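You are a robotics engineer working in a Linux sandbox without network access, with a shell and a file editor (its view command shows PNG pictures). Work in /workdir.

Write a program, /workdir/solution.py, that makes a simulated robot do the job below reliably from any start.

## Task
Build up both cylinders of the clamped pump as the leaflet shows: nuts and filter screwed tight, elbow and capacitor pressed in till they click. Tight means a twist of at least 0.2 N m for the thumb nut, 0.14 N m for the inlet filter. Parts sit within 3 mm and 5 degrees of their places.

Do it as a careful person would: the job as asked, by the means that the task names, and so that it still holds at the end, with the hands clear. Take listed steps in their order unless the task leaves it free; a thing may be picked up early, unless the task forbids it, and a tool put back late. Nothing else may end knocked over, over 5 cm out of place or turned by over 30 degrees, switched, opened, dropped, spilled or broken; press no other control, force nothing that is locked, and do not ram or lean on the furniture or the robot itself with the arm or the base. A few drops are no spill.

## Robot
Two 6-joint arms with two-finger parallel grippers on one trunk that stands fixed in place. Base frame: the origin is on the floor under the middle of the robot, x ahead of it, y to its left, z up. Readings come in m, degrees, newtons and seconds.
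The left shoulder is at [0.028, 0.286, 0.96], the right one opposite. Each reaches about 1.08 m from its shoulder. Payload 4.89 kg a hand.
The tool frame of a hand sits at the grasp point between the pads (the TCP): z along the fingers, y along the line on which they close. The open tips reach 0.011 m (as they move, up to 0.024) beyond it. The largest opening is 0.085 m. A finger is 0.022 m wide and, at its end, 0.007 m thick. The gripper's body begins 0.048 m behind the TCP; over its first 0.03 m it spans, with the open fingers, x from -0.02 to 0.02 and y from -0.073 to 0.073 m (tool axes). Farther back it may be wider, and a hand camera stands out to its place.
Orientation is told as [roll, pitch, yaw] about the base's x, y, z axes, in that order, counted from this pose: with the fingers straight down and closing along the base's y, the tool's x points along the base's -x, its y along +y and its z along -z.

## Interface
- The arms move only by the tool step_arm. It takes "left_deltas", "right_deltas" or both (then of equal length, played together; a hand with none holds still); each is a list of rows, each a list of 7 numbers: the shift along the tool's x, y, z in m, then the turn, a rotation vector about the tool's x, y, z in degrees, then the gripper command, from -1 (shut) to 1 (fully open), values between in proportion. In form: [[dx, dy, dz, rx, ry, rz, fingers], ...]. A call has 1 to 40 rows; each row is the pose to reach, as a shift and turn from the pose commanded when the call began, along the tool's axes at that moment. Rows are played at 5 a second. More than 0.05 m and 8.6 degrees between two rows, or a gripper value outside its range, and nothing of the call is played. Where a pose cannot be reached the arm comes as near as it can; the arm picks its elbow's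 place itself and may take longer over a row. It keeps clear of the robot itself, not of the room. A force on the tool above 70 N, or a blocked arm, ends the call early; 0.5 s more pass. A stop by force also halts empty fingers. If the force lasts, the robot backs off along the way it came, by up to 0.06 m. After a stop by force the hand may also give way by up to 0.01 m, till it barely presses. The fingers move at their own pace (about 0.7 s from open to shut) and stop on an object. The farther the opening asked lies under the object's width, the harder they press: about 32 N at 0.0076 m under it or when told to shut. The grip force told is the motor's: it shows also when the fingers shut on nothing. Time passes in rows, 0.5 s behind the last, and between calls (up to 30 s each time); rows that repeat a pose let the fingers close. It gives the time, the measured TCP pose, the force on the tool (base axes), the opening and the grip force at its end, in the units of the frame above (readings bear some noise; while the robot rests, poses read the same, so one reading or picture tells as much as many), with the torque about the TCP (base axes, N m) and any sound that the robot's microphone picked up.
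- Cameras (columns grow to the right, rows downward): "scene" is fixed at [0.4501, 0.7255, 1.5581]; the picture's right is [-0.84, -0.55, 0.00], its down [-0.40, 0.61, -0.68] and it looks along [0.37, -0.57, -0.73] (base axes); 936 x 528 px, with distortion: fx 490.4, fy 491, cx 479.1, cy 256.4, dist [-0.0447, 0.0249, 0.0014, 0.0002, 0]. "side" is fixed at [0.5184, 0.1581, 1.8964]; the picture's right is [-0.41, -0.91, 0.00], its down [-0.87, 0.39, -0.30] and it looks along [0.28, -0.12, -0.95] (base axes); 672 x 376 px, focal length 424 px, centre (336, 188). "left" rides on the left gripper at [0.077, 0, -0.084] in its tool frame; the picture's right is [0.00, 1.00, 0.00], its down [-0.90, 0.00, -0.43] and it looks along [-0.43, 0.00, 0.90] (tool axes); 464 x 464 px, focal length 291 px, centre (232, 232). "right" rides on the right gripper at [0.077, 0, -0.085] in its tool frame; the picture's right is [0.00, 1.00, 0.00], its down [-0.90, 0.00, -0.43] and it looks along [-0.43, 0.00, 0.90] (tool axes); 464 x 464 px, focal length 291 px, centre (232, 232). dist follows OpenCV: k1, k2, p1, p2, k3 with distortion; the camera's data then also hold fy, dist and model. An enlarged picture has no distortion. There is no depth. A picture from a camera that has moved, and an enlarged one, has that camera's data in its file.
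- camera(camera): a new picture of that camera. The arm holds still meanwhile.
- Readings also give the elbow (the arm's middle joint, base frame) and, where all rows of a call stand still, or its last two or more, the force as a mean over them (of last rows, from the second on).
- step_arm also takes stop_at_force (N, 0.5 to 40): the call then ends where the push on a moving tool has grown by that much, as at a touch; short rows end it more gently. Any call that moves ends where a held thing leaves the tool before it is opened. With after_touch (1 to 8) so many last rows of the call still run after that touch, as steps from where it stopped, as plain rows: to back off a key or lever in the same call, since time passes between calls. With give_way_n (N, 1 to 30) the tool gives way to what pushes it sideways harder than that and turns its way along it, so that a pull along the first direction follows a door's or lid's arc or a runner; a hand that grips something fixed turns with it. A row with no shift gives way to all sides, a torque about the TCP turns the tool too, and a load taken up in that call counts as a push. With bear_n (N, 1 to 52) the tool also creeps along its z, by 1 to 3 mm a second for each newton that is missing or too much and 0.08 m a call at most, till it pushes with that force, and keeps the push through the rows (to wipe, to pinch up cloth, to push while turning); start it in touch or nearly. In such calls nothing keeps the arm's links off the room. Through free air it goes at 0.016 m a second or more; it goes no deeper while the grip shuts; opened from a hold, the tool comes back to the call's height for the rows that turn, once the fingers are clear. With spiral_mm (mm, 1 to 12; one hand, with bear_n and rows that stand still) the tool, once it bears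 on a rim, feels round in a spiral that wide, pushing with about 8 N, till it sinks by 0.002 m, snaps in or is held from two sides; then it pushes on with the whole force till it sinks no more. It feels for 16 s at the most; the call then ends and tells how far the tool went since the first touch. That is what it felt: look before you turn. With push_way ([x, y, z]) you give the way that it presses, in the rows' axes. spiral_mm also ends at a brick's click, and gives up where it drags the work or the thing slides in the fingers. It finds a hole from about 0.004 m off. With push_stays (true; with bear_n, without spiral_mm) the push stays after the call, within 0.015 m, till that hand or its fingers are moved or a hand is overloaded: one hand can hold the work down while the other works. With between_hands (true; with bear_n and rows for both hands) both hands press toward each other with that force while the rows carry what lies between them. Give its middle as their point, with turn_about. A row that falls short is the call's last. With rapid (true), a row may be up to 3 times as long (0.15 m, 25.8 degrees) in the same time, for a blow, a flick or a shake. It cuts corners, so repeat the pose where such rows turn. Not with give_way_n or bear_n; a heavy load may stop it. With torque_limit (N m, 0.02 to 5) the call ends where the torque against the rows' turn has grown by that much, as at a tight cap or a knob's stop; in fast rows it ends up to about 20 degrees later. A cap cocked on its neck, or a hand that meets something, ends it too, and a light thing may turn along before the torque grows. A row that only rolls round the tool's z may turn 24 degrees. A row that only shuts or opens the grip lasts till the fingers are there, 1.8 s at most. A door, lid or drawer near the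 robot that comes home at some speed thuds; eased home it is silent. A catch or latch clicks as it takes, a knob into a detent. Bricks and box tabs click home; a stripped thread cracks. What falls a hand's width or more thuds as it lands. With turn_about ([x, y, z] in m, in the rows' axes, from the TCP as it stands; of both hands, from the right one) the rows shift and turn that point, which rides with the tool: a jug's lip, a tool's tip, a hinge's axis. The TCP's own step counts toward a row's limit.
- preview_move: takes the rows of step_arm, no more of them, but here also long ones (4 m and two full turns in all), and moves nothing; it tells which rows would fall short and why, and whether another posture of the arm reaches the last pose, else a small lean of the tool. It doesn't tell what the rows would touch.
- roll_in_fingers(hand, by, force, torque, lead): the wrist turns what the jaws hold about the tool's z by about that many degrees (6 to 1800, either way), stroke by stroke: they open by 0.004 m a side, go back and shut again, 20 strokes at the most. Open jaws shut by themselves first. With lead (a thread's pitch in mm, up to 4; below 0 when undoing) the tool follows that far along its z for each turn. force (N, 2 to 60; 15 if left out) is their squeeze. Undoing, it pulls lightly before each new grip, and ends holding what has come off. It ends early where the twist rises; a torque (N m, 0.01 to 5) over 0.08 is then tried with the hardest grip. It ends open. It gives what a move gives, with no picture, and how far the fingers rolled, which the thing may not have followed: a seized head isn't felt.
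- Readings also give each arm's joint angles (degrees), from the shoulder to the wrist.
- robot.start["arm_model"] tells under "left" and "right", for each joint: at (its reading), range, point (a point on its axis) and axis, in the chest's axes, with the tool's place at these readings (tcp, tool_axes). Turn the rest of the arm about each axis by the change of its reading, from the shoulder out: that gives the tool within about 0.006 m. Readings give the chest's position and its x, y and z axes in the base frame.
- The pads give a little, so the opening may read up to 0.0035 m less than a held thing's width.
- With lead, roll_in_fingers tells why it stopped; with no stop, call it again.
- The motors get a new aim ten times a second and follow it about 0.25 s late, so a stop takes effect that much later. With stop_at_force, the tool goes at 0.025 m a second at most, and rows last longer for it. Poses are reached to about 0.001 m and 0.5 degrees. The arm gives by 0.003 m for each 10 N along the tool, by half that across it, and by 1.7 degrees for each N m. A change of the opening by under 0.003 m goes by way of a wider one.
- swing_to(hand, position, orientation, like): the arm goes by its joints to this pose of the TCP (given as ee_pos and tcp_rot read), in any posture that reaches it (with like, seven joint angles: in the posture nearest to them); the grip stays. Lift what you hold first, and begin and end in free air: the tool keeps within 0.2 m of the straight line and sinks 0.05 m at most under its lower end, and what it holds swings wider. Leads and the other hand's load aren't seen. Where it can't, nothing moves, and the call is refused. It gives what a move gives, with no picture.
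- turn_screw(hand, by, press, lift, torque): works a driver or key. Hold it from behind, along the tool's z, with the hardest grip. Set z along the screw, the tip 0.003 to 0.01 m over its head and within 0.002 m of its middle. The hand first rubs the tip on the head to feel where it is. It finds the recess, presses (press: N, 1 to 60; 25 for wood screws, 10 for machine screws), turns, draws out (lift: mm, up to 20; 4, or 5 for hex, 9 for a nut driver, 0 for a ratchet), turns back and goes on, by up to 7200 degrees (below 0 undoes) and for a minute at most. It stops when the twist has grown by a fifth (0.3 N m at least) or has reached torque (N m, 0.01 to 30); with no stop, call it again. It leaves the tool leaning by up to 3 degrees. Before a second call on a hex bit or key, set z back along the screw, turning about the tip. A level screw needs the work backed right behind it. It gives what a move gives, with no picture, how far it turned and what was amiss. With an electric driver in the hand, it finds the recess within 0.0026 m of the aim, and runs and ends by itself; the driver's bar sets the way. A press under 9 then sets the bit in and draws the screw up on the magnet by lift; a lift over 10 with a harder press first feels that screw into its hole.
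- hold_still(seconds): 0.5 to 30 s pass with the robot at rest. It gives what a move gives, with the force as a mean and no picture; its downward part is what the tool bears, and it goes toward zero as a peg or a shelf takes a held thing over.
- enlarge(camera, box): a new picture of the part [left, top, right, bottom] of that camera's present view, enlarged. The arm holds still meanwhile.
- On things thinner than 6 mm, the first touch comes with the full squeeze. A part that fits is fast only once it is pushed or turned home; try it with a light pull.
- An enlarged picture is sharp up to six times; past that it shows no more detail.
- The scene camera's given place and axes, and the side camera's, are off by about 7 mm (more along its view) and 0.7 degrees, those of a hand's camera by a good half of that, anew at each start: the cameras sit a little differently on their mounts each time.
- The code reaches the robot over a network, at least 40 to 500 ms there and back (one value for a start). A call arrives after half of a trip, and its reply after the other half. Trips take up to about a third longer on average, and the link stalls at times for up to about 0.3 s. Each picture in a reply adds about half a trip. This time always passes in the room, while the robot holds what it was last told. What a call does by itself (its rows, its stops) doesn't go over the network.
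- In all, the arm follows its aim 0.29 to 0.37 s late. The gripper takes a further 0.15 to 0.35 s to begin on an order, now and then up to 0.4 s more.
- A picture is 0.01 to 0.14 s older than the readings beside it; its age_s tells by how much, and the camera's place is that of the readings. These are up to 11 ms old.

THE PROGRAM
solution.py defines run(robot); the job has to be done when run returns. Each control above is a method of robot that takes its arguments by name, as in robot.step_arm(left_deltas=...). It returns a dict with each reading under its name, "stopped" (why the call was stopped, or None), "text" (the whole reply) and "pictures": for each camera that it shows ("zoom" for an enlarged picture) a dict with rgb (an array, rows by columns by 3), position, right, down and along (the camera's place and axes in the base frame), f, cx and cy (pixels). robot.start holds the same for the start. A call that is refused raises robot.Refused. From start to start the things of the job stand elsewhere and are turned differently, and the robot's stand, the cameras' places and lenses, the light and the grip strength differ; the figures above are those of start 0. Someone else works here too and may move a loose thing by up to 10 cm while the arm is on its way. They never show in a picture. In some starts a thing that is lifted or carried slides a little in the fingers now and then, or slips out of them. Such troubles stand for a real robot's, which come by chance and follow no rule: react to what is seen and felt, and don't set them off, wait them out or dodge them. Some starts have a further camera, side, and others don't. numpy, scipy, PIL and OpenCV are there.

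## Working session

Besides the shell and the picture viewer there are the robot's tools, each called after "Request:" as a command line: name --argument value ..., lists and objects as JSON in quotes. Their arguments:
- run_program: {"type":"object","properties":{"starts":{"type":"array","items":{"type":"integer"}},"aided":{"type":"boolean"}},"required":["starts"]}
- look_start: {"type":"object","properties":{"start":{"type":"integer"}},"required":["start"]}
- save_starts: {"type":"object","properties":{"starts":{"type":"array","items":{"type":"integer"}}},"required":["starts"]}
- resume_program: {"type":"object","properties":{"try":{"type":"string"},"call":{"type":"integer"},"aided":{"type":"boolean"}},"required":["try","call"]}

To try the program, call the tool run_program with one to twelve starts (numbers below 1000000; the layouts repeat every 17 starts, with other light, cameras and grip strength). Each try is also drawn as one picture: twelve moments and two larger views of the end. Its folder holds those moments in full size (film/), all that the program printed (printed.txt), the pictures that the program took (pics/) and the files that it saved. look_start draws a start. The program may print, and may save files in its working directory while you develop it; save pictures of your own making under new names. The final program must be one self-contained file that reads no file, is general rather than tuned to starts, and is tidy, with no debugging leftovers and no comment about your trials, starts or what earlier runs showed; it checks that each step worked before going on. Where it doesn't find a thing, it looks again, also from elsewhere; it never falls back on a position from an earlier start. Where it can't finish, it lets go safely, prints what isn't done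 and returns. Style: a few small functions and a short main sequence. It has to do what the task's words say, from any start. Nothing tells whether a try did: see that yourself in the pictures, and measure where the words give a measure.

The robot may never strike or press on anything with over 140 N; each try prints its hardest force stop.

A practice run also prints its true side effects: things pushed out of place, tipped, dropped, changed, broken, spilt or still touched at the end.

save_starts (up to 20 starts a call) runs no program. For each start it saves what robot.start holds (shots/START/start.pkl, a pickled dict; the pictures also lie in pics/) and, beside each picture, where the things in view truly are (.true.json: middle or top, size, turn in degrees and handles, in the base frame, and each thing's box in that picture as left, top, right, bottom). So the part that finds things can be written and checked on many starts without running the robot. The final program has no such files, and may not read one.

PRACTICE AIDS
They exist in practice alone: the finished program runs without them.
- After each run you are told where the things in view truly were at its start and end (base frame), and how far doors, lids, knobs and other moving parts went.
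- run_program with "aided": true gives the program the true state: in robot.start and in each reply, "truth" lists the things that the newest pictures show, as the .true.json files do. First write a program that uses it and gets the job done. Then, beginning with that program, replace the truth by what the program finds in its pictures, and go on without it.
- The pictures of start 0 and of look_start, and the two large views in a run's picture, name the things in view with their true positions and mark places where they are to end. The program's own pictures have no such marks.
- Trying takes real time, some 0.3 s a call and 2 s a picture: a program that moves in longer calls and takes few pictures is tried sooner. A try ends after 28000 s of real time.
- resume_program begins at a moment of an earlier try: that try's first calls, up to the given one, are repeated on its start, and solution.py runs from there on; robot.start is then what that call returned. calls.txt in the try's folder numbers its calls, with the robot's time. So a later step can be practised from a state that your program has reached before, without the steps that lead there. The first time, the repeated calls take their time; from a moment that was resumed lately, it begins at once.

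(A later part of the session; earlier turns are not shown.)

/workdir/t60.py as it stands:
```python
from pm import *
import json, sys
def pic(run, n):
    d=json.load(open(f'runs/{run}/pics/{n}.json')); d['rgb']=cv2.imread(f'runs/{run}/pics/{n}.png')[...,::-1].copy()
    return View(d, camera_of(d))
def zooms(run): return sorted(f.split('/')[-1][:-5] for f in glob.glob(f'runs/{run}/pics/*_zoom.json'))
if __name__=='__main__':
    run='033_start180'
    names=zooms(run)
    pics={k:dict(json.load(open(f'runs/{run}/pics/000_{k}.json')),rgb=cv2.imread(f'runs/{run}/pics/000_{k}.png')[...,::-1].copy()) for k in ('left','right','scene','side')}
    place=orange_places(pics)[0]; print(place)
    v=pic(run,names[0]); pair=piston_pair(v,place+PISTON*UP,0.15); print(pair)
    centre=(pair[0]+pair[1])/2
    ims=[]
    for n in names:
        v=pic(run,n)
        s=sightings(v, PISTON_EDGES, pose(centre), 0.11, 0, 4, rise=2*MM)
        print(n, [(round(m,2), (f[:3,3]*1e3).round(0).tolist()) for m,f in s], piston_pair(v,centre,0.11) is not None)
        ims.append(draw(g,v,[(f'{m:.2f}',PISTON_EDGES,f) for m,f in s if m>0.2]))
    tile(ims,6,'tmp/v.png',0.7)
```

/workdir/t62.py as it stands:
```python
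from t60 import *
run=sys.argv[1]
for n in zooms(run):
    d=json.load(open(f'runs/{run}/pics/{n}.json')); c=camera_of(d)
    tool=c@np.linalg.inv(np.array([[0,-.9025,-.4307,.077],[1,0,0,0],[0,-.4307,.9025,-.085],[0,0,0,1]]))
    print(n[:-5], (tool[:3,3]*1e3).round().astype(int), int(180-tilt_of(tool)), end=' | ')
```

View /workdir/tmp/v.png

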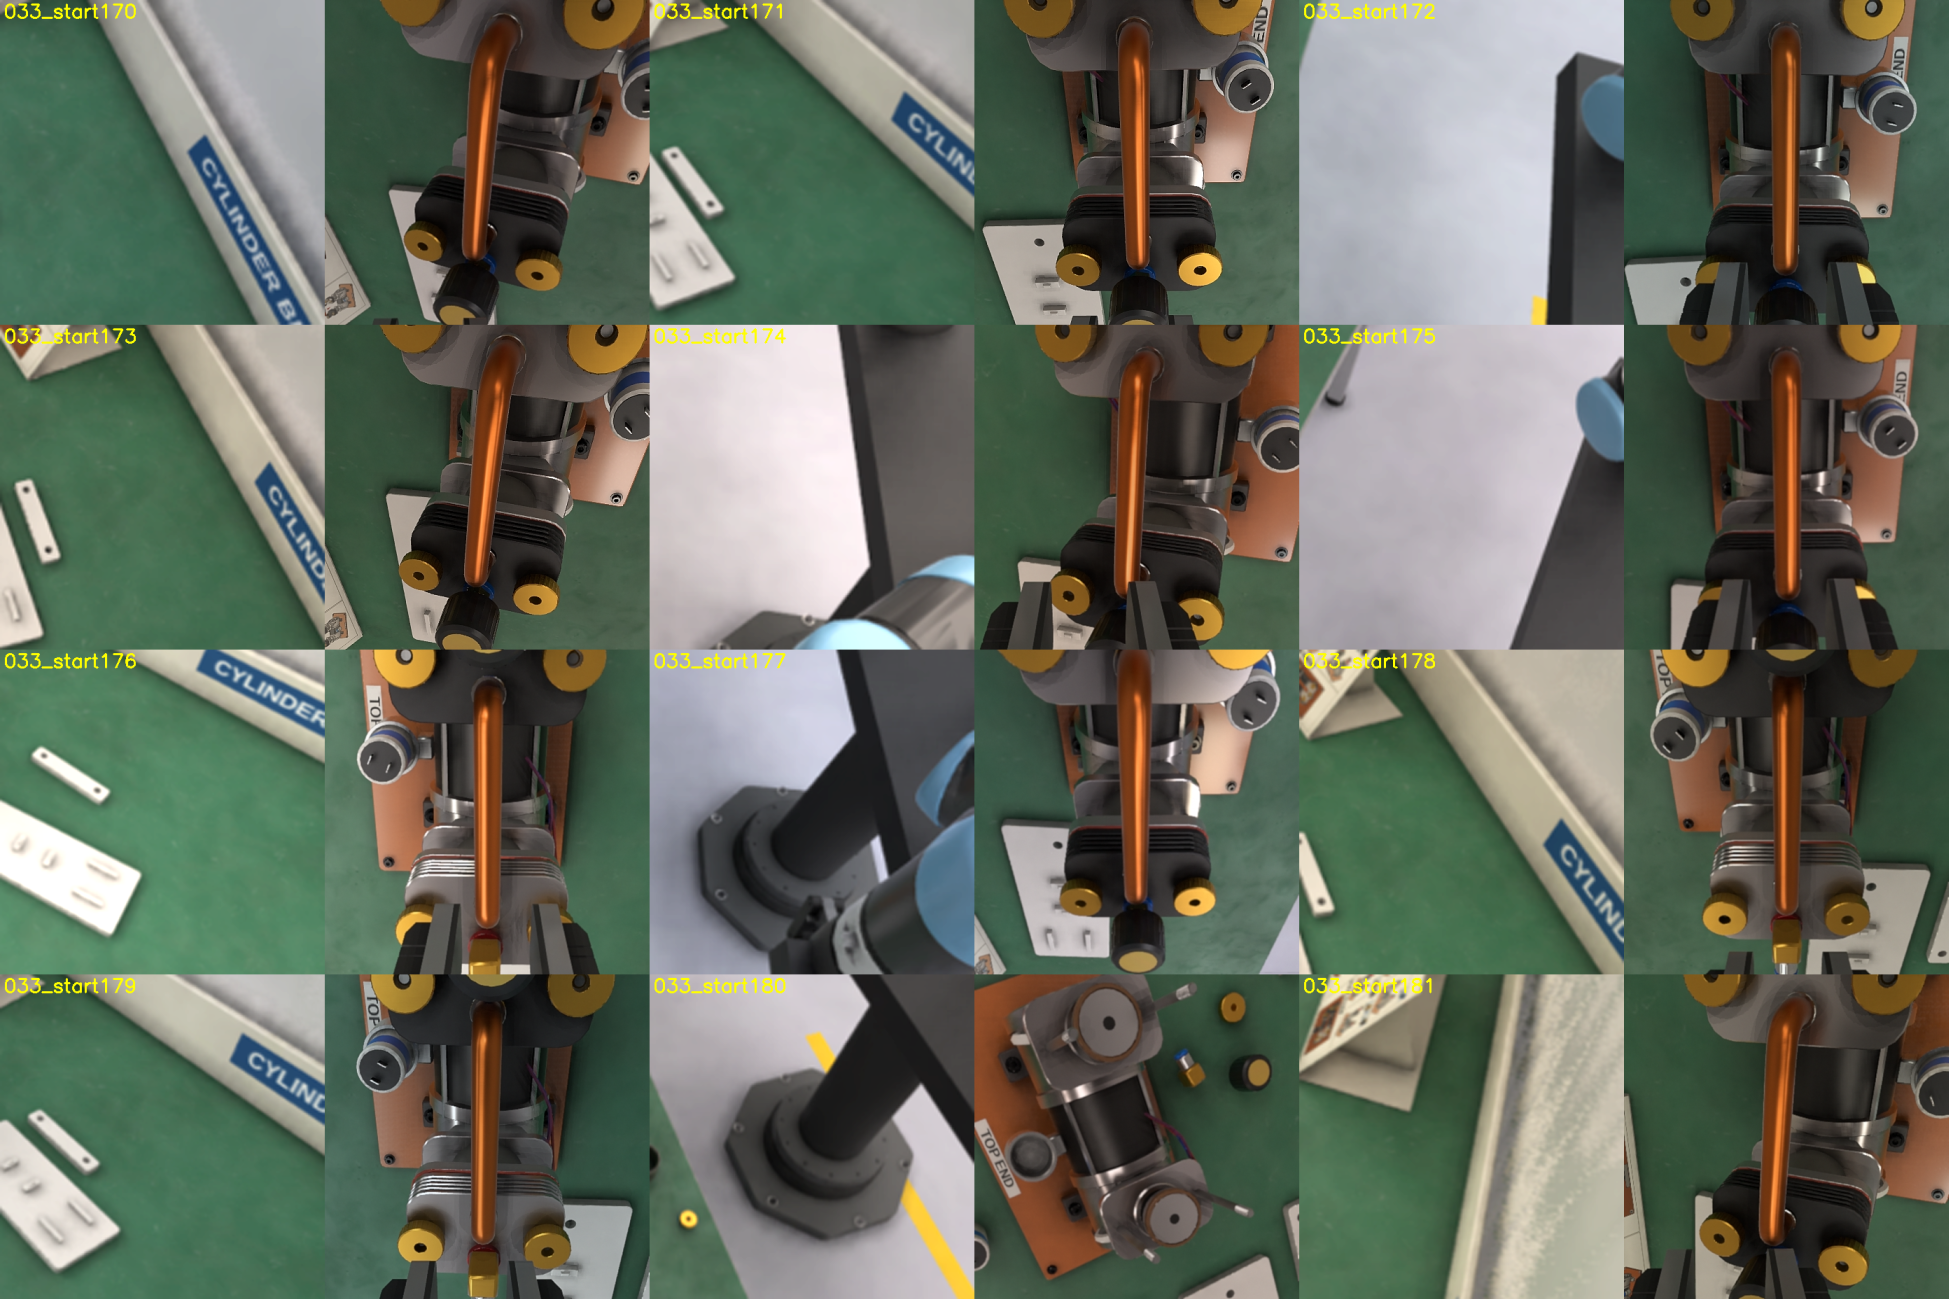

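Request:
run_program --starts '[182,183,184,185,186,187,192,193,196,197,201,202]'

```text
start 182: the program ran to its end; ended at 2566 s after 893 calls; force stops 0; side effects: none; picture: runs/035_start182/film.png
truly, at the start (base frame, m): short sleeve middle [0.617, 0.226, 0.737], turned -6.0 degrees; ported valve plate middle [0.793, 0.467, 0.73], turned 133.0 degrees; valve reed middle [0.881, 0.26, 0.742], turned -97.0 degrees; reed keeper middle [0.875, 0.212, 0.744], turned -97.0 degrees; head gasket middle [0.891, 0.331, 0.742], turned -97.0 degrees; inlet head middle [0.694, 0.304, 0.733], turned 174.0 degrees; short sleeve middle [0.637, -0.223, 0.737], turned 175.0 degrees; ported valve plate middle [0.746, -0.287, 0.73], turned -167.0 degrees; valve reed middle [0.871, -0.34, 0.742], turned -87.0 degrees; reed keeper middle [0.868, -0.292, 0.744], turned -87.0 degrees; head gasket middle [0.875, -0.412, 0.742], turned -87.0 degrees; outlet head middle [0.68, -0.511, 0.733], turned 15.0 degrees; cross pipe middle [1.056, -0.261, 0.74], turned -120.0 degrees; thumb nut middle [0.721, 0.187, 0.726], turned -140.0 degrees; thumb nut middle [0.936, -0.013, 0.726], turned -31.0 degrees; thumb nut middle [0.632, -0.05, 0.726], turned 47.0 degrees
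truly, at the end (base frame, m): short sleeve middle [0.791, 0.015, 0.859], turned -37.0 degrees; ported valve plate middle [0.789, -0.116, 0.886], turned 91.0 degrees; valve reed middle [0.789, 0.015, 0.887], turned -89.0 degrees; reed keeper middle [0.789, -0.116, 0.891], turned -89.0 degrees; head gasket middle [0.79, 0.016, 0.887], turned -90.0 degrees; inlet head middle [0.789, 0.015, 0.901], turned -90.0 degrees; short sleeve middle [0.79, -0.115, 0.859], turned -170.0 degrees; ported valve plate middle [0.79, 0.015, 0.886], turned -90.0 degrees; valve reed middle [0.789, -0.116, 0.887], turned -89.0 degrees; reed keeper middle [0.79, 0.015, 0.891], turned -90.0 degrees; head gasket middle [0.789, -0.116, 0.887], turned -90.0 degrees; outlet head middle [0.79, -0.116, 0.901], turned -90.0 degrees; cross pipe middle [0.79, -0.05, 0.92], turned -90.0 degrees; thumb nut middle [0.756, 0.015, 0.916], turned -154.0 degrees; thumb nut middle [0.756, -0.116, 0.916], turned -106.0 degrees; thumb nut middle [0.824, 0.015, 0.916], turned 19.0 degrees
trying again: the right arm did not arrive (stopped in row 11 (right hand): the held thing left the tool; the commanded pose is now the measured one)
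trying again: the right arm did not arrive (stopped in row 14 (right hand): the held thing left the tool; the commanded pose is now the measured one)
trying again: the nut is off the hand's axis
trying again: the right arm did not arrive (stopped in row 21 (right hand): the held thing left the tool; the commanded pose is now the measured one)
trying again: the pipe did not go down
trying again: the pipe is not where it was

start 183: the program ran to its end; ended at 2794 s after 812 calls; force stops 0; side effects: none; picture: runs/035_start183/film.png
truly, at the start (base frame, m): short sleeve middle [0.677, -0.105, 0.737], turned -26.0 degrees; ported valve plate middle [0.913, -0.356, 0.73], turned 10.0 degrees; valve reed middle [0.837, -0.12, 0.742], turned -90.0 degrees; reed keeper middle [0.837, -0.168, 0.744], turned -90.0 degrees; head gasket middle [0.837, -0.048, 0.742], turned -90.0 degrees; inlet head middle [0.616, 0.053, 0.733], turned 19.0 degrees; short sleeve middle [0.581, -0.335, 0.737], turned -149.0 degrees; ported valve plate middle [0.622, -0.666, 0.73], turned -96.0 degrees; valve reed middle [0.751, -0.736, 0.742], turned -92.0 degrees; reed keeper middle [0.753, -0.688, 0.744], turned -92.0 degrees; head gasket middle [0.748, -0.808, 0.742], turned -92.0 degrees; outlet head middle [0.601, -0.871, 0.733], turned -158.0 degrees; cross pipe middle [0.945, -0.432, 0.74], turned 174.0 degrees; thumb nut middle [0.723, -0.56, 0.726], turned -167.0 degrees; thumb nut middle [0.579, -0.111, 0.726], turned -83.0 degrees; thumb nut middle [0.593, -0.457, 0.726], turned -21.0 degrees
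truly, at the end (base frame, m): short sleeve middle [0.739, -0.466, 0.859], turned -56.0 degrees; ported valve plate middle [0.739, -0.466, 0.886], turned 89.0 degrees; valve reed middle [0.739, -0.336, 0.887], turned -90.0 degrees; reed keeper middle [0.739, -0.336, 0.891], turned -90.0 degrees; head gasket middle [0.74, -0.334, 0.887], turned -90.0 degrees; inlet head middle [0.74, -0.335, 0.901], turned -90.0 degrees; short sleeve middle [0.74, -0.335, 0.859], turned -149.0 degrees; ported valve plate middle [0.739, -0.335, 0.886], turned -90.0 degrees; valve reed middle [0.739, -0.466, 0.887], turned -91.0 degrees; reed keeper middle [0.74, -0.466, 0.891], turned -91.0 degrees; head gasket middle [0.739, -0.466, 0.887], turned -91.0 degrees; outlet head middle [0.739, -0.466, 0.901], turned -91.0 degrees; cross pipe middle [0.739, -0.4, 0.92], turned 90.0 degrees; thumb nut middle [0.706, -0.466, 0.916], turned 88.0 degrees; thumb nut middle [0.774, -0.466, 0.916], turned -29.0 degrees; thumb nut middle [0.774, -0.335, 0.916], turned -66.0 degrees
trying again: the nut did not come up with the hand
trying again: the right arm did not arrive (stopped in row 16 (right hand): the held thing left the tool; the commanded pose is now the measured one)
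trying again: the right arm did not arrive (stopped in row 12 (right hand): the held thing left the tool; the commanded pose is now the measured one)
trying again: the nut is off the hand's axis
trying again: the nut is off the hand's axis
trying again: the nut did not find its thread
trying again: the nut did not come up with the hand
trying again: the nut did not find its thread
trying again: the nut did not come up with the hand

start 184: the program ran to its end; ended at 1906 s after 598 calls; force stops 0; side effects: none; picture: runs/035_start184/film.png
truly, at the start (base frame, m): short sleeve middle [0.887, -0.158, 0.737], turned 54.0 degrees; ported valve plate middle [0.621, -0.074, 0.73], turned -83.0 degrees; valve reed middle [0.874, 0.145, 0.742], turned -90.0 degrees; reed keeper middle [0.874, 0.097, 0.744], turned -90.0 degrees; head gasket middle [0.875, 0.217, 0.742], turned -90.0 degrees; inlet head middle [0.678, 0.027, 0.733], turned 106.0 degrees; short sleeve middle [0.986, -0.206, 0.737], turned 59.0 degrees; ported valve plate middle [0.67, -0.375, 0.73], turned -108.0 degrees; valve reed middle [0.889, -0.453, 0.742], turned -89.0 degrees; reed keeper middle [0.888, -0.405, 0.744], turned -89.0 degrees; head gasket middle [0.89, -0.525, 0.742], turned -89.0 degrees; outlet head middle [0.679, -0.571, 0.733], turned -153.0 degrees; cross pipe middle [1.097, -0.396, 0.74], turned -121.0 degrees; thumb nut middle [0.765, 0.152, 0.726], turned -41.0 degrees; thumb nut middle [0.895, -0.058, 0.726], turned 172.0 degrees; thumb nut middle [0.769, -0.553, 0.726], turned -144.0 degrees
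truly, at the end (base frame, m): short sleeve middle [0.79, -0.085, 0.859], turned 69.0 degrees; ported valve plate middle [0.791, -0.085, 0.886], turned -90.0 degrees; valve reed middle [0.791, -0.216, 0.887], turned -88.0 degrees; reed keeper middle [0.79, -0.085, 0.891], turned -90.0 degrees; head gasket middle [0.79, -0.216, 0.887], turned -89.0 degrees; inlet head middle [0.791, -0.085, 0.901], turned -90.0 degrees; short sleeve middle [0.79, -0.216, 0.859], turned 29.0 degrees; ported valve plate middle [0.79, -0.216, 0.886], turned -89.0 degrees; valve reed middle [0.791, -0.085, 0.887], turned -90.0 degrees; reed keeper middle [0.791, -0.216, 0.891], turned -89.0 degrees; head gasket middle [0.79, -0.085, 0.887], turned -90.0 degrees; outlet head middle [0.79, -0.216, 0.901], turned -89.0 degrees; cross pipe middle [0.791, -0.151, 0.92], turned -90.0 degrees; thumb nut middle [0.824, -0.085, 0.916], turned -100.0 degrees; thumb nut middle [0.756, -0.216, 0.916], turned -178.0 degrees; thumb nut middle [0.824, -0.216, 0.916], turned -175.0 degrees

start 185: the program ran to its end; ended at 2236 s after 679 calls; force stops 0; side effects: none; picture: runs/035_start185/film.png
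truly, at the start (base frame, m): short sleeve middle [0.62, -0.166, 0.737], turned -116.0 degrees; ported valve plate middle [0.729, 0.052, 0.73], turned -161.0 degrees; valve reed middle [0.887, 0.146, 0.742], turned -83.0 degrees; reed keeper middle [0.893, 0.099, 0.744], turned -83.0 degrees; head gasket middle [0.879, 0.218, 0.742], turned -83.0 degrees; inlet head middle [0.654, 0.195, 0.733], turned -85.0 degrees; short sleeve middle [0.633, -0.313, 0.737], turned -18.0 degrees; ported valve plate middle [0.66, -0.417, 0.73], turned -146.0 degrees; valve reed middle [0.84, -0.443, 0.742], turned -75.0 degrees; reed keeper middle [0.828, -0.397, 0.744], turned -75.0 degrees; head gasket middle [0.859, -0.513, 0.742], turned -75.0 degrees; outlet head middle [0.674, -0.537, 0.733], turned -63.0 degrees; cross pipe middle [1.048, -0.475, 0.74], turned -104.0 degrees; thumb nut middle [0.881, -0.092, 0.726], turned 56.0 degrees; thumb nut middle [0.921, -0.037, 0.726], turned -18.0 degrees; thumb nut middle [0.656, -0.019, 0.726], turned 127.0 degrees
truly, at the end (base frame, m): short sleeve middle [0.789, -0.085, 0.859], turned -117.0 degrees; ported valve plate middle [0.791, -0.085, 0.886], turned -90.0 degrees; valve reed middle [0.789, -0.216, 0.887], turned -91.0 degrees; reed keeper middle [0.791, -0.085, 0.891], turned -90.0 degrees; head gasket middle [0.79, -0.216, 0.887], turned -91.0 degrees; inlet head middle [0.789, -0.084, 0.901], turned -90.0 degrees; short sleeve middle [0.79, -0.216, 0.859], turned -19.0 degrees; ported valve plate middle [0.789, -0.216, 0.886], turned -91.0 degrees; valve reed middle [0.79, -0.085, 0.887], turned -90.0 degrees; reed keeper middle [0.789, -0.216, 0.891], turned -91.0 degrees; head gasket middle [0.789, -0.084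, 0.887], turned -90.0 degrees; outlet head middle [0.789, -0.216, 0.901], turned -91.0 degrees; cross pipe middle [0.789, -0.15, 0.92], turned -90.0 degrees; thumb nut middle [0.824, -0.216, 0.916], turned -173.0 degrees; thumb nut middle [0.756, -0.216, 0.916], turned -32.0 degrees; thumb nut middle [0.756, -0.084, 0.916], turned 169.0 degrees
trying again: the sleeve is no longer under the hand
trying again: the gasket lies askew in the fingers

start 186: the program ran to its end; ended at 2334 s after 893 calls; force stops 2, the hardest at 70 N; side effects: none; picture: runs/035_start186/film.png
truly, at the start (base frame, m): short sleeve middle [0.669, 0.114, 0.737], turned 29.0 degrees; ported valve plate middle [0.667, 0.018, 0.73], turned 178.0 degrees; valve reed middle [0.851, 0.111, 0.742], turned -87.0 degrees; reed keeper middle [0.854, 0.063, 0.744], turned -87.0 degrees; head gasket middle [0.848, 0.183, 0.742], turned -87.0 degrees; inlet head middle [0.605, 0.209, 0.733], turned 105.0 degrees; short sleeve middle [1.069, -0.399, 0.737], turned 86.0 degrees; ported valve plate middle [0.657, -0.678, 0.73], turned 53.0 degrees; valve reed middle [0.817, -0.481, 0.742], turned -90.0 degrees; reed keeper middle [0.816, -0.433, 0.744], turned -90.0 degrees; head gasket middle [0.817, -0.553, 0.742], turned -90.0 degrees; outlet head middle [0.647, -0.51, 0.733], turned -169.0 degrees; cross pipe middle [0.932, -0.265, 0.74], turned -119.0 degrees; thumb nut middle [0.69, 0.245, 0.726], turned 20.0 degrees; thumb nut middle [0.818, -0.094, 0.726], turned -25.0 degrees; thumb nut middle [0.71, -0.408, 0.726], turned 105.0 degrees
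truly, at the end (base frame, m): short sleeve middle [0.74, -0.135, 0.859], turned 14.0 degrees; ported valve plate middle [0.74, -0.135, 0.886], turned 90.0 degrees; valve reed middle [0.741, -0.266, 0.887], turned -89.0 degrees; reed keeper middle [0.741, -0.266, 0.891], turned 91.0 degrees; head gasket middle [0.74, -0.266, 0.887], turned -89.0 degrees; inlet head middle [0.74, -0.134, 0.901], turned -90.0 degrees; short sleeve middle [0.74, -0.266, 0.859], turned 84.0 degrees; ported valve plate middle [0.74, -0.266, 0.886], turned 91.0 degrees; valve reed middle [0.74, -0.135, 0.887], turned -90.0 degrees; reed keeper middle [0.74, -0.135, 0.891], turned -90.0 degrees; head gasket middle [0.74, -0.134, 0.887], turned -90.0 degrees; outlet head middle [0.74, -0.266, 0.901], turned -89.0 degrees; cross pipe middle [0.74, -0.201, 0.92], turned -90.0 degrees; thumb nut middle [0.706, -0.266, 0.916], turned -44.0 degrees; thumb nut middle [0.774, -0.266, 0.916], turned 112.0 degrees; thumb nut middle [0.706, -0.135, 0.916], turned 111.0 degrees
trying again: the right arm did not arrive (stopped in row 12 (right hand): the force on the tool passed its limit at 70 N (the readings are from after the stop); the commanded pose is now the measured one)
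trying again: the right arm did not arrive (stopped in row 7 (right hand): the force on the tool passed its limit at 70 N (the readings are from after the stop); the commanded pose is now the measured one)
trying again: the right arm did not arrive (stopped in row 21 (right hand): the held thing left the tool; the commanded pose is now the measured one)
trying again: the fingers have no hold on the keeper
trying again: the fingers have no hold on the keeper
trying again: the fingers have no hold on the keeper
trying again: the fingers have no hold on the keeper
trying again: the fingers have no hold on the keeper
trying again: the fingers have no hold on the keeper
trying again: the fingers have no hold on the keeper
trying again: the fingers have no hold on the keeper
trying again: the inlet head did not come up with the hand

start 187: the program ran to its end; ended at 2142 s after 576 calls; force stops 0; side effects: none; picture: runs/035_start187/film.png
truly, at the start (base frame, m): short sleeve middle [0.718, 0.278, 0.737], turned 160.0 degrees; ported valve plate middle [0.621, 0.336, 0.73], turned 6.0 degrees; valve reed middle [0.874, 0.313, 0.742], turned -82.0 degrees; reed keeper middle [0.881, 0.265, 0.744], turned -82.0 degrees; head gasket middle [0.863, 0.384, 0.742], turned -82.0 degrees; inlet head middle [0.674, 0.474, 0.733], turned -38.0 degrees; short sleeve middle [0.896, -0.046, 0.737], turned -1.0 degrees; ported valve plate middle [0.702, -0.238, 0.73], turned -103.0 degrees; valve reed middle [0.889, -0.286, 0.742], turned -92.0 degrees; reed keeper middle [0.89, -0.238, 0.744], turned -92.0 degrees; head gasket middle [0.886, -0.358, 0.742], turned -92.0 degrees; outlet head middle [0.76, -0.45, 0.733], turned 22.0 degrees; cross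 pipe middle [1.064, -0.234, 0.74], turned -114.0 degrees; thumb nut middle [0.68, 0.192, 0.726], turned 63.0 degrees; thumb nut middle [0.905, 0.091, 0.726], turned -86.0 degrees; thumb nut middle [0.62, 0.007, 0.726], turned -75.0 degrees
truly, at the end (base frame, m): short sleeve middle [0.79, -0.065, 0.859], turned 129.0 degrees; ported valve plate middle [0.789, -0.066, 0.886], turned 89.0 degrees; valve reed middle [0.79, 0.066, 0.887], turned -90.0 degrees; reed keeper middle [0.789, -0.066, 0.891], turned -91.0 degrees; head gasket middle [0.789, 0.066, 0.887], turned -90.0 degrees; inlet head middle [0.79, 0.066, 0.901], turned -90.0 degrees; short sleeve middle [0.79, 0.065, 0.859], turned 14.0 degrees; ported valve plate middle [0.789, 0.065, 0.886], turned -90.0 degrees; valve reed middle [0.789, -0.066, 0.887], turned -91.0 degrees; reed keeper middle [0.79, 0.066, 0.891], turned -90.0 degrees; head gasket middle [0.789, -0.066, 0.887], turned -90.0 degrees; outlet head middle [0.79, -0.067, 0.901], turned -90.0 degrees; cross pipe middle [0.79, -0.001, 0.92], turned -90.0 degrees; thumb nut middle [0.824, 0.065, 0.916], turned -33.0 degrees; thumb nut middle [0.756, -0.066, 0.916], turned -38.0 degrees; thumb nut middle [0.756, 0.065, 0.916], turned -60.0 degrees

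start 192: the program ran to its end; ended at 1938 s after 657 calls; force stops 0; side effects: none; picture: runs/035_start192/film.png
truly, at the start (base frame, m): short sleeve middle [0.738, 0.336, 0.737], turned -67.0 degrees; ported valve plate middle [0.64, -0.022, 0.73], turned 174.0 degrees; valve reed middle [0.86, 0.2, 0.742], turned -97.0 degrees; reed keeper middle [0.854, 0.153, 0.744], turned -97.0 degrees; head gasket middle [0.868, 0.272, 0.742], turned -97.0 degrees; inlet head middle [0.711, 0.096, 0.733], turned -29.0 degrees; short sleeve middle [0.689, -0.273, 0.737], turned 31.0 degrees; ported valve plate middle [0.732, -0.564, 0.73], turned -80.0 degrees; valve reed middle [0.875, -0.388, 0.742], turned -90.0 degrees; reed keeper middle [0.875, -0.34, 0.744], turned -90.0 degrees; head gasket middle [0.875, -0.46, 0.742], turned -90.0 degrees; outlet head middle [0.695, -0.382, 0.733], turned -7.0 degrees; cross pipe middle [0.783, -0.423, 0.74], turned 82.0 degrees; thumb nut middle [0.893, 0.021, 0.726], turned -169.0 degrees; thumb nut middle [0.666, -0.143, 0.726], turned -178.0 degrees; thumb nut middle [0.983, -0.065, 0.726], turned 126.0 degrees
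truly, at the end (base frame, m): short sleeve middle [0.79, -0.165, 0.859], turned -82.0 degrees; ported valve plate middle [0.79, -0.035, 0.886], turned -89.0 degrees; valve reed middle [0.79, -0.166, 0.887], turned -90.0 degrees; reed keeper middle [0.789, -0.035, 0.891], turned -89.0 degrees; head gasket middle [0.789, -0.166, 0.887], turned -89.0 degrees; inlet head middle [0.789, -0.035, 0.901], turned -89.0 degrees; short sleeve middle [0.79, -0.035, 0.859], turned 46.0 degrees; ported valve plate middle [0.79, -0.166, 0.886], turned -90.0 degrees; valve reed middle [0.789, -0.035, 0.887], turned -89.0 degrees; reed keeper middle [0.79, -0.166, 0.891], turned -90.0 degrees; head gasket middle [0.79, -0.035, 0.887], turned -89.0 degrees; outlet head middle [0.79, -0.165, 0.901], turned -90.0 degrees; cross pipe middle [0.79, -0.1, 0.92], turned -90.0 degrees; thumb nut middle [0.756, -0.166, 0.916], turned -162.0 degrees; thumb nut middle [0.824, -0.166, 0.916], turned 159.0 degrees; thumb nut middle [0.756, -0.035, 0.916], turned 67.0 degrees
trying again: the left arm did not arrive (stopped in row 15 (left hand): the held thing left the tool; the commanded pose is now the measured one)
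trying again: the right arm did not arrive (stopped in row 9 (right hand): the held thing left the tool; the commanded pose is now the measured one)

start 193: the program ran to its end; ended at 1829 s after 567 calls; force stops 0; side effects: none; picture: runs/035_start193/film.png
truly, at the start (base frame, m): short sleeve middle [0.475, 0.512, 0.737], turned -60.0 degrees; ported valve plate middle [0.302, 0.59, 0.73], turned -127.0 degrees; valve reed middle [0.536, 0.703, 0.742], turned -53.0 degrees; reed keeper middle [0.566, 0.665, 0.744], turned -53.0 degrees; head gasket middle [0.493, 0.76, 0.742], turned -53.0 degrees; inlet head middle [0.278, 0.733, 0.733], turned -111.0 degrees; short sleeve middle [0.974, 0.494, 0.737], turned -141.0 degrees; ported valve plate middle [0.585, 0.276, 0.73], turned 60.0 degrees; valve reed middle [0.905, 0.252, 0.742], turned -35.0 degrees; reed keeper middle [0.865, 0.28, 0.744], turned -35.0 degrees; head gasket middle [0.964, 0.211, 0.742], turned -35.0 degrees; outlet head middle [0.818, 0.159, 0.733], turned -134.0 degrees; cross pipe middle [0.838, 0.536, 0.74], turned -65.0 degrees; thumb nut middle [0.668, 0.581, 0.726], turned -63.0 degrees; thumb nut middle [0.35, 0.677, 0.726], turned 13.0 degrees; thumb nut middle [0.774, 0.511, 0.726], turned 173.0 degrees
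truly, at the end (base frame, m): short sleeve middle [0.618, 0.5, 0.859], turned -61.0 degrees; ported valve plate middle [0.712, 0.406, 0.886], turned -45.0 degrees; valve reed middle [0.618, 0.498, 0.887], turned -46.0 degrees; reed keeper middle [0.618, 0.498, 0.891], turned -45.0 degrees; head gasket middle [0.618, 0.498, 0.887], turned -45.0 degrees; inlet head middle [0.619, 0.499, 0.901], turned -45.0 degrees; short sleeve middle [0.711, 0.407, 0.859], turned -64.0 degrees; ported valve plate middle [0.618, 0.498, 0.886], turned 135.0 degrees; valve reed middle [0.712, 0.406, 0.887], turned -45.0 degrees; reed keeper middle [0.712, 0.406, 0.891], turned -45.0 degrees; head gasket middle [0.711, 0.407, 0.887], turned -45.0 degrees; outlet head middle [0.71, 0.407, 0.901], turned -45.0 degrees; cross pipe middle [0.664, 0.452, 0.92], turned -45.0 degrees; thumb nut middle [0.642, 0.523, 0.916], turned -108.0 degrees; thumb nut middle [0.687, 0.382, 0.916], turned -46.0 degrees; thumb nut middle [0.594, 0.475, 0.916], turned -100.0 degrees

start 196: the program ran to its end; ended at 1650 s after 557 calls; force stops 0; side effects: none; picture: runs/035_start196/film.png
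truly, at the start (base frame, m): short sleeve middle [0.871, -0.383, 0.737], turned 166.0 degrees; ported valve plate middle [0.827, -0.244, 0.73], turned -82.0 degrees; valve reed middle [0.776, -0.064, 0.742], turned -89.0 degrees; reed keeper middle [0.777, -0.112, 0.744], turned -89.0 degrees; head gasket middle [0.776, 0.008, 0.742], turned -89.0 degrees; inlet head middle [0.692, 0.123, 0.733], turned -77.0 degrees; short sleeve middle [0.986, -0.58, 0.737], turned -115.0 degrees; ported valve plate middle [0.616, -0.779, 0.73], turned -160.0 degrees; valve reed middle [0.775, -0.638, 0.742], turned -90.0 degrees; reed keeper middle [0.775, -0.59, 0.744], turned -90.0 degrees; head gasket middle [0.775, -0.71, 0.742], turned -90.0 degrees; outlet head middle [0.663, -0.6, 0.733], turned -171.0 degrees; cross pipe middle [0.987, -0.411, 0.74], turned -153.0 degrees; thumb nut middle [0.548, -0.354, 0.726], turned -31.0 degrees; thumb nut middle [0.548, -0.282, 0.726], turned -106.0 degrees; thumb nut middle [0.518, -0.416, 0.726], turned -121.0 degrees
truly, at the end (base frame, m): short sleeve middle [0.69, -0.284, 0.859], turned 167.0 degrees; ported valve plate middle [0.69, -0.416, 0.886], turned -90.0 degrees; valve reed middle [0.69, -0.285, 0.887], turned -90.0 degrees; reed keeper middle [0.689, -0.285, 0.891], turned -90.0 degrees; head gasket middle [0.689, -0.285, 0.887], turned -90.0 degrees; inlet head middle [0.69, -0.285, 0.901], turned -90.0 degrees; short sleeve middle [0.69, -0.416, 0.859], turned -115.0 degrees; ported valve plate middle [0.69, -0.285, 0.886], turned -90.0 degrees; valve reed middle [0.691, -0.416, 0.887], turned -90.0 degrees; reed keeper middle [0.69, -0.415, 0.891], turned -90.0 degrees; head gasket middle [0.69, -0.415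, 0.887], turned -90.0 degrees; outlet head middle [0.69, -0.415, 0.901], turned -90.0 degrees; cross pipe middle [0.69, -0.349, 0.92], turned 90.0 degrees; thumb nut middle [0.656, -0.416, 0.916], turned 89.0 degrees; thumb nut middle [0.656, -0.284, 0.916], turned -129.0 degrees; thumb nut middle [0.724, -0.416, 0.916], turned -166.0 degrees
trying again: the plate is no longer under the hand

start 197: the program ran to its end; ended at 3810 s after 1026 calls; force stops 0; side effects: none; picture: runs/035_start197/film.png
truly, at the start (base frame, m): short sleeve middle [0.646, 0.18, 0.737], turned -10.0 degrees; ported valve plate middle [0.733, 0.239, 0.73], turned -166.0 degrees; valve reed middle [0.873, 0.227, 0.742], turned -90.0 degrees; reed keeper middle [0.873, 0.179, 0.744], turned -90.0 degrees; head gasket middle [0.873, 0.299, 0.742], turned -90.0 degrees; inlet head middle [0.713, 0.422, 0.733], turned -103.0 degrees; short sleeve middle [0.638, -0.293, 0.737], turned 161.0 degrees; ported valve plate middle [0.736, -0.273, 0.73], turned -102.0 degrees; valve reed middle [0.869, -0.393, 0.742], turned -90.0 degrees; reed keeper middle [0.869, -0.345, 0.744], turned -90.0 degrees; head gasket middle [0.869, -0.465, 0.742], turned -90.0 degrees; outlet head middle [0.632, -0.453, 0.733], turned 179.0 degrees; cross pipe middle [1.093, -0.345, 0.74], turned 157.0 degrees; thumb nut middle [0.654, 0.07, 0.726], turned 66.0 degrees; thumb nut middle [0.612, 0.281, 0.726], turned 170.0 degrees; thumb nut middle [0.956, -0.006, 0.726], turned -135.0 degrees
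truly, at the end (base frame, m): short sleeve middle [0.79, 0.016, 0.859], turned -24.0 degrees; ported valve plate middle [0.789, 0.015, 0.886], turned -90.0 degrees; valve reed middle [0.789, 0.014, 0.887], turned -90.0 degrees; reed keeper middle [0.79, -0.115, 0.891], turned -90.0 degrees; head gasket middle [0.79, 0.016, 0.887], turned -90.0 degrees; inlet head middle [0.79, 0.016, 0.901], turned -90.0 degrees; short sleeve middle [0.791, -0.116, 0.859], turned 177.0 degrees; ported valve plate middle [0.79, -0.115, 0.886], turned -90.0 degrees; valve reed middle [0.79, -0.115, 0.887], turned -90.0 degrees; reed keeper middle [0.79, 0.014, 0.891], turned -90.0 degrees; head gasket middle [0.789, -0.115, 0.887], turned -90.0 degrees; outlet head middle [0.789, -0.115, 0.901], turned -90.0 degrees; cross pipe middle [0.789, -0.051, 0.92], turned -90.0 degrees; thumb nut middle [0.824, 0.015, 0.916], turned -86.0 degrees; thumb nut middle [0.824, -0.116, 0.916], turned 65.0 degrees; thumb nut middle [0.756, -0.116, 0.916], turned -127.0 degrees
trying again: the right arm did not arrive (stopped in row 9 (right hand): the held thing left the tool; the commanded pose is now the measured one)
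trying again: the right arm did not arrive (stopped in row 9 (right hand): the held thing left the tool; the commanded pose is now the measured one)
trying again: the fingers have no hold on the plate
trying again: the right arm did not arrive (stopped in row 11 (right hand): the held thing left the tool; the commanded pose is now the measured one)
trying again: the right arm did not arrive (stopped in row 10 (right hand): the held thing left the tool; the commanded pose is now the measured one)
trying again: the nut is off the hand's axis
trying again: the nut is off the hand's axis
trying again: the right arm did not arrive (stopped in row 5 (right hand): the held thing left the tool; the commanded pose is now the measured one)
trying again: the right arm did not arrive (stopped in row 12 (right hand): the held thing left the tool; the commanded pose is now the measured one)

start 201: the program ran to its end; ended at 1780 s after 605 calls; force stops 0; side effects: none; picture: runs/035_start201/film.png
truly, at the start (base frame, m): short sleeve middle [0.887, -0.158, 0.737], turned 54.0 degrees; ported valve plate middle [0.621, -0.074, 0.73], turned -83.0 degrees; valve reed middle [0.874, 0.145, 0.742], turned -90.0 degrees; reed keeper middle [0.874, 0.097, 0.744], turned -90.0 degrees; head gasket middle [0.875, 0.217, 0.742], turned -90.0 degrees; inlet head middle [0.678, 0.027, 0.733], turned 106.0 degrees; short sleeve middle [0.986, -0.206, 0.737], turned 59.0 degrees; ported valve plate middle [0.67, -0.375, 0.73], turned -108.0 degrees; valve reed middle [0.889, -0.453, 0.742], turned -89.0 degrees; reed keeper middle [0.888, -0.405, 0.744], turned -89.0 degrees; head gasket middle [0.89, -0.525, 0.742], turned -89.0 degrees; outlet head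 middle [0.679, -0.571, 0.733], turned -153.0 degrees; cross pipe middle [1.097, -0.396, 0.74], turned -121.0 degrees; thumb nut middle [0.765, 0.152, 0.726], turned -41.0 degrees; thumb nut middle [0.895, -0.058, 0.726], turned 172.0 degrees; thumb nut middle [0.769, -0.553, 0.726], turned -144.0 degrees
truly, at the end (base frame, m): short sleeve middle [0.79, -0.084, 0.859], turned 69.0 degrees; ported valve plate middle [0.789, -0.084, 0.886], turned -90.0 degrees; valve reed middle [0.789, -0.216, 0.887], turned -90.0 degrees; reed keeper middle [0.789, -0.084, 0.891], turned -90.0 degrees; head gasket middle [0.789, -0.216, 0.887], turned -90.0 degrees; inlet head middle [0.791, -0.084, 0.901], turned -90.0 degrees; short sleeve middle [0.79, -0.216, 0.859], turned 29.0 degrees; ported valve plate middle [0.79, -0.216, 0.886], turned -90.0 degrees; valve reed middle [0.789, -0.084, 0.887], turned -90.0 degrees; reed keeper middle [0.79, -0.216, 0.891], turned -90.0 degrees; head gasket middle [0.79, -0.084, 0.887], turned -90.0 degrees; outlet head middle [0.789, -0.216, 0.901], turned -90.0 degrees; cross pipe middle [0.79, -0.151, 0.92], turned -91.0 degrees; thumb nut middle [0.824, -0.085, 0.916], turned -88.0 degrees; thumb nut middle [0.756, -0.216, 0.916], turned -156.0 degrees; thumb nut middle [0.824, -0.216, 0.916], turned -166.0 degrees
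trying again: the inlet head is no longer under the hand

start 202: the program ran to its end; ended at 1876 s after 681 calls; force stops 0; side effects: none; picture: runs/035_start202/film.png
truly, at the start (base frame, m): short sleeve middle [0.62, -0.167, 0.737], turned -116.0 degrees; ported valve plate middle [0.729, 0.052, 0.73], turned -161.0 degrees; valve reed middle [0.887, 0.146, 0.742], turned -83.0 degrees; reed keeper middle [0.893, 0.098, 0.744], turned -83.0 degrees; head gasket middle [0.879, 0.218, 0.742], turned -83.0 degrees; inlet head middle [0.654, 0.194, 0.733], turned -85.0 degrees; short sleeve middle [0.633, -0.313, 0.737], turned -18.0 degrees; ported valve plate middle [0.66, -0.418, 0.73], turned -146.0 degrees; valve reed middle [0.84, -0.444, 0.742], turned -75.0 degrees; reed keeper middle [0.828, -0.397, 0.744], turned -75.0 degrees; head gasket middle [0.858, -0.513, 0.742], turned -75.0 degrees; outlet head middle [0.674, -0.537, 0.733], turned -63.0 degrees; cross pipe middle [1.048, -0.476, 0.74], turned -104.0 degrees; thumb nut middle [0.881, -0.092, 0.726], turned 56.0 degrees; thumb nut middle [0.921, -0.038, 0.726], turned -18.0 degrees; thumb nut middle [0.656, -0.02, 0.726], turned 127.0 degrees
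truly, at the end (base frame, m): short sleeve middle [0.79, -0.085, 0.859], turned -115.0 degrees; ported valve plate middle [0.79, -0.085, 0.886], turned -89.0 degrees; valve reed middle [0.79, -0.216, 0.887], turned -90.0 degrees; reed keeper middle [0.79, -0.085, 0.891], turned -89.0 degrees; head gasket middle [0.79, -0.216, 0.887], turned -91.0 degrees; inlet head middle [0.79, -0.085, 0.901], turned -89.0 degrees; short sleeve middle [0.79, -0.216, 0.859], turned -19.0 degrees; ported valve plate middle [0.79, -0.216, 0.886], turned -91.0 degrees; valve reed middle [0.79, -0.085, 0.887], turned -89.0 degrees; reed keeper middle [0.79, -0.216, 0.891], turned -91.0 degrees; head gasket middle [0.791, -0.085, 0.887], turned -89.0 degrees; outlet head middle [0.79, -0.216, 0.901], turned -91.0 degrees; cross pipe middle [0.792, -0.15, 0.92], turned -90.0 degrees; thumb nut middle [0.824, -0.216, 0.916], turned -149.0 degrees; thumb nut middle [0.756, -0.216, 0.916], turned -39.0 degrees; thumb nut middle [0.756, -0.085, 0.916], turned 94.0 degrees
trying again: the nut did not come up with the hand
```

```bash
cd /workdir && python -c "
import cv2,glob;print(cv2.imread(glob.glob('runs/035_start186/film/*')[0]).shape)"; cat runs/035_start186/pics/000_scene.json; OMP_NUM_THREADS=1 python t62.py 035_start186; ls -la --time-style=full-iso runs/ | tail -14; uptime
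```

```text
(400, 640, 3)
{"position": [0.534, -1.3951, 1.5948], "right": [0.9816, -0.191, 0.0], "down": [-0.1114, -0.5723, -0.8124], "along": [0.1552, 0.7975, -0.5831], "f": 684.9, "cx": 479.1, "cy": 256.4, "fy": 685.7, "dist": [-0.0447, 0.0249, 0.0014, 0.0002, 0], "model": "radial", "age_s": 0.047}004 [ 696 -154 1104] 10 | 015 [ 738 -258 1013] 10 | 017 [ 712 -250 1033] 23 | 020 [ 739  -63 1107] 5 | 022 [ 818 -310 1108] 5 | 025 [ 733 -157 1019] 10 | 027 [ 696 -158 1013] 10 | 033 [ 682 -217 1010] 13 | 035 [ 684 -197 1032] 23 | 038 [ 797  -72 1105] 14 | 040 [ 621 -264 1104] 14 | 043 [ 764 -162 1019] 14 | 045 [ 747 -133 1011] 13 | 048 [ 701  199 1094] 11 | 050 [ 673   -7 1094] 10 | 053 [ 876  264 1095] 11 | 057 [ 831  -44 1088] 15 | 063 [ 863 -316 1096] 10 | 065 [ 871 -581 1098] 10 | 069 [ 698 -638 1098] 10 | 071 [ 701 -330 1097] 10 | 075 [ 996 -371  941] 15 | 081 [ 761 -121 1023] 22 | 087 [ 765 -117 1025] 22 | 090 [832 -34 885] 10 | 093 [820 -93 838] 15 | 096 [822 -94 768] 15 | 102 [822 -93 840] 15 | 106 [ 804 -694  793] 16 | 113 [ 804 -693  840] 16 | 116 [596 -78 862] 7 | 119 [596 -77 817] 7 | 125 [597 -77 813] 7 | 127 [ 669 -200  883] 7 | 138 [ 671 -199  913] 7 | 141 [670 115 839] 0 | 143 [670 115 784] 0 | 148 [669 115 792] 0 | 152 [ 740 -135  960] 0 | 162 [ 741 -135  959] 0 | 164 [1062 -398  841] 30 | 166 [1063 -398  788] 29 | 173 [1064 -399  794] 29 | 176 [ 578 -388  794] 28 | 183 [ 577 -389  843] 28 | 185 [ 586 -390  838] 0 | 187 [ 584 -390  784] 0 | 193 [ 583 -389  792] 0 | 195 [ 739 -265  961] 0 | 209 [ 739 -267  959] 0 | 211 [666  19 833] 0 | 213 [666  18 760] 0 | 219 [666  18 784] 0 | 221 [ 740 -135  954] 0 | 235 [ 740 -135  987] 0 | 237 [ 657 -678  832] 0 | 239 [ 657 -678  758] 0 | 244 [ 657 -678  786] 0 | 248 [ 740 -265  953] 0 | 262 [ 740 -265  985] 0 | 264 [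 817 -480  848] 0 | 268 [ 817 -480  776] 0 | 275 [ 817 -482  787] 0 | 279 [ 740 -135  947] 0 | 292 [ 741 -135 1001] 0 | 294 [846 110 853] 14 | 296 [848 111 778] 14 | 302 [848 110 788] 14 | 305 [ 735 -265  949] 14 | 319 [ 735 -266 1004] 14 | 321 [ 818 -432  856] 0 | 323 [ 817 -433  783] 0 | 328 [ 817 -433  788] 0 | 331 [ 740 -135  944] 0 | 345 [ 739 -135 1003] 0 | 347 [848  62 857] 7 | 349 [852  63 783] 7 | 354 [852  63 789] 7 | 362 [ 779 -145 1048] 8 | 364 [ 835 -120  883] 10 | 366 [ 835 -121  902] 10 | 369 [ 823 -229  886] 28 | 372 [ 835 -122  949] 10 | 375 [766 -25 924] 10 | 377 [770 -16 921] 23 | 381 [825 -59 833] 53 | 383 [831 -63 779] 53 | 389 [824 -58 838] 52 | 392 [835 -13 886] 11 | 394 [832 -13 907] 11 | 396 [790  -5 906] 23 | 398 [792 -61 836] 41 | 400 [793 -62 769] 41 | 405 [792 -61 841] 41 | 407 [598  33 790] 44 | 414 [599  33 837] 44 | 417 [567  33 835] 44 | 420 [567  34 768] 44 | 427 [567  34 836] 44 | 429 [637  -4 882] 11 | 431 [639  -6 902] 11 | 433 [561  52 910] 18 | 437 [617  28 833] 55 | 439 [616  28 767] 55 | 446 [616  29 833] 54 | 448 [641 -11 881] 11 | 450 [643 -10 901] 11 | 452 [565  47 909] 18 | 455 [611  40 832] 57 | 457 [610  39 766] 56 | 465 [609  38 831] 56 | 468 [637  -5 882] 11 | 470 [636  -5 900] 11 | 472 [559  52 908] 18 | 479 [581  32 834] 0 | 481 [629 -39 882] 10 | 483 [629 -38 902] 11 | 486 [555  22 910] 18 | 489 [561  -3 836] 42 | 491 [561  -1 770] 41 | 498 [560  -1 837] 41 | 500 [627  45 885] 10 | 502 [627  46 905] 10 | 504 [551 -17 913] 19 | 506 [608  17 834] 47 | 508 [608  17 768] 47 | 518 [607  16 835] 47 | 520 [640  40 886] 10 | 522 [640  38 905] 10 | 524 [563 -22 913] 19 | 526 [614  -9 836] 37 | 528 [614  -9 769] 37 | 535 [614  -9 837] 37 | 537 [642  23 886] 10 | 539 [643  23 906] 10 | 541 [565 -35 911] 19 | 549 [589  -3 836] 0 |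 551 [607  34 835] 37 | 553 [607  33 768] 37 | 560 [605  32 837] 37 | 562 [633  68 885] 10 | 564 [634  68 906] 10 | 566 [559   4 912] 19 | 568 [574  22 836] 0 | 571 [576  21 762] 0 | 580 [574  21 789] 0 | 583 [ 741 -266  955] 0 | 597 [ 740 -267 1001] 0 | 599 [ 819 -551  842] 0 | 602 [ 818 -553  772] 0 | 607 [ 817 -553  782] 0 | 610 [ 739 -134  947] 0 | 623 [ 739 -135  996] 0 | 625 [841 184 849] 30 | 628 [841 182 775] 30 | 638 [842 183 785] 30 | 641 [ 733 -266  948] 30 | 654 [ 735 -264  996] 30 | 657 [606 208 834] 0 | 659 [605 208 775] 0 | 671 [605 209 877] 0 | 673 [551 239 891] 10 | 675 [551 238 911] 10 | 678 [580 183 918] 19 | 680 [606 206 835] 0 | 682 [606 206 775] 0 | 687 [606 206 787] 0 | 690 [ 739 -136  956] 0 | 704 [ 739 -133 1001] 0 | 707 [ 647 -512  834] 0 | 709 [ 647 -510  776] 0 | 717 [ 648 -510  787] 0 | 720 [ 740 -266  957] 0 | 730 [ 740 -267  998] 0 | 733 [ 565 -240  837] 0 | 735 [ 566 -239  765] 0 | 741 [ 565 -239  790] 0 | 743 [ 773 -136  959] 0 | 760 [ 774 -136 1027] 0 | 762 [ 710 -406  837] 0 | 764 [ 710 -407  766] 0 | 770 [ 710 -407  853] 0 | 772 [ 705 -134  958] 0 | 789 [ 706 -134 1028] 0 | 791 [ 811 -696  837] 0 | 793 [ 808 -696  766] 0 | 798 [ 808 -696  790] 0 | 801 [ 774 -265  958] 0 | 815 [ 774 -266 1030] 0 | 817 [692 243 838] 7 | 819 [689 243 767] 7 | 824 [688 244 791] 7 | 826 [588  47 791] 6 | 828 [589  47 796] 6 | 834 [588  47 843] 6 | 836 [592  48 837] 0 | 838 [591  48 766] 0 | 843 [591  48 791] 0 | 846 [ 705 -266  958] 0 | 859 [ 705 -266 1027] 1 | 863 [ 838 -189  848] 14 | 865 [ 840 -190  787] 14 | 870 [ 841 -190  805] 14 | 873 [ 740 -273  971] 19 | 886 [ 740 -272 1035] 19 | 890 [ 893 -107  858] 22 | 892 [ 893 -107  801] 22 | 897 [ 892 -108  879] 22 | 900 [ 590 -421  812] 22 | 906 [ 592 -421  859] 22 | 910 [ 595 -426  855] 0 | 912 [ 595 -426  800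] 0 | 918 [ 594 -426  808] 0 | 922 [ 740 -120  981] 0 | 936 [ 740 -120 1044] 0 | 938 [ 931 -266  862] 0 | 940 [ 932 -265  794] 0 | 946 [ 932 -263  815] 0 | 948 [ 740 -198 1018] 0 | 958 [ 740 -199 1042] 0 | drwxr-xr-x   4 agent agent 4096 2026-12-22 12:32:15.541911080 +0000 033_start181
drwxr-xr-x   3 agent agent 4096 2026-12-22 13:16:38.250038374 +0000 034_start175
drwxr-xr-x   4 agent agent 4096 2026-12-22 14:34:08.066260665 +0000 035_start182
drwxr-xr-x   4 agent agent 4096 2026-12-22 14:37:37.290270667 +0000 035_start183
drwxr-xr-x   4 agent agent 4096 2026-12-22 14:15:00.834205820 +0000 035_start184
drwxr-xr-x   4 agent agent 4096 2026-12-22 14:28:21.338244089 +0000 035_start185
drwxr-xr-x   4 agent agent 4096 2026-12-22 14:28:09.010243500 +0000 035_start186
drwxr-xr-x   4 agent agent 4096 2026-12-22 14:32:23.434255663 +0000 035_start187
drwxr-xr-x   4 agent agent 4096 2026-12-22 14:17:01.466211587 +0000 035_start192
drwxr-xr-x   4 agent agent 4096 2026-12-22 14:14:06.630203229 +0000 035_start193
drwxr-xr-x   4 agent agent 4096 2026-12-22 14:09:59.910191434 +0000 035_start196
drwxr-xr-x   4 agent agent 4096 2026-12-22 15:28:07.598415535 +0000 035_start197
drwxr-xr-x   4 agent agent 4096 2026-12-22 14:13:01.734200126 +0000 035_start201
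drwxr-xr-x   4 agent agent 4096 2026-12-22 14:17:13.602212167 +0000 035_start202
 15:30:00 up  3:57,  0 users,  load average: 0.00, 0.00, 0.00
```

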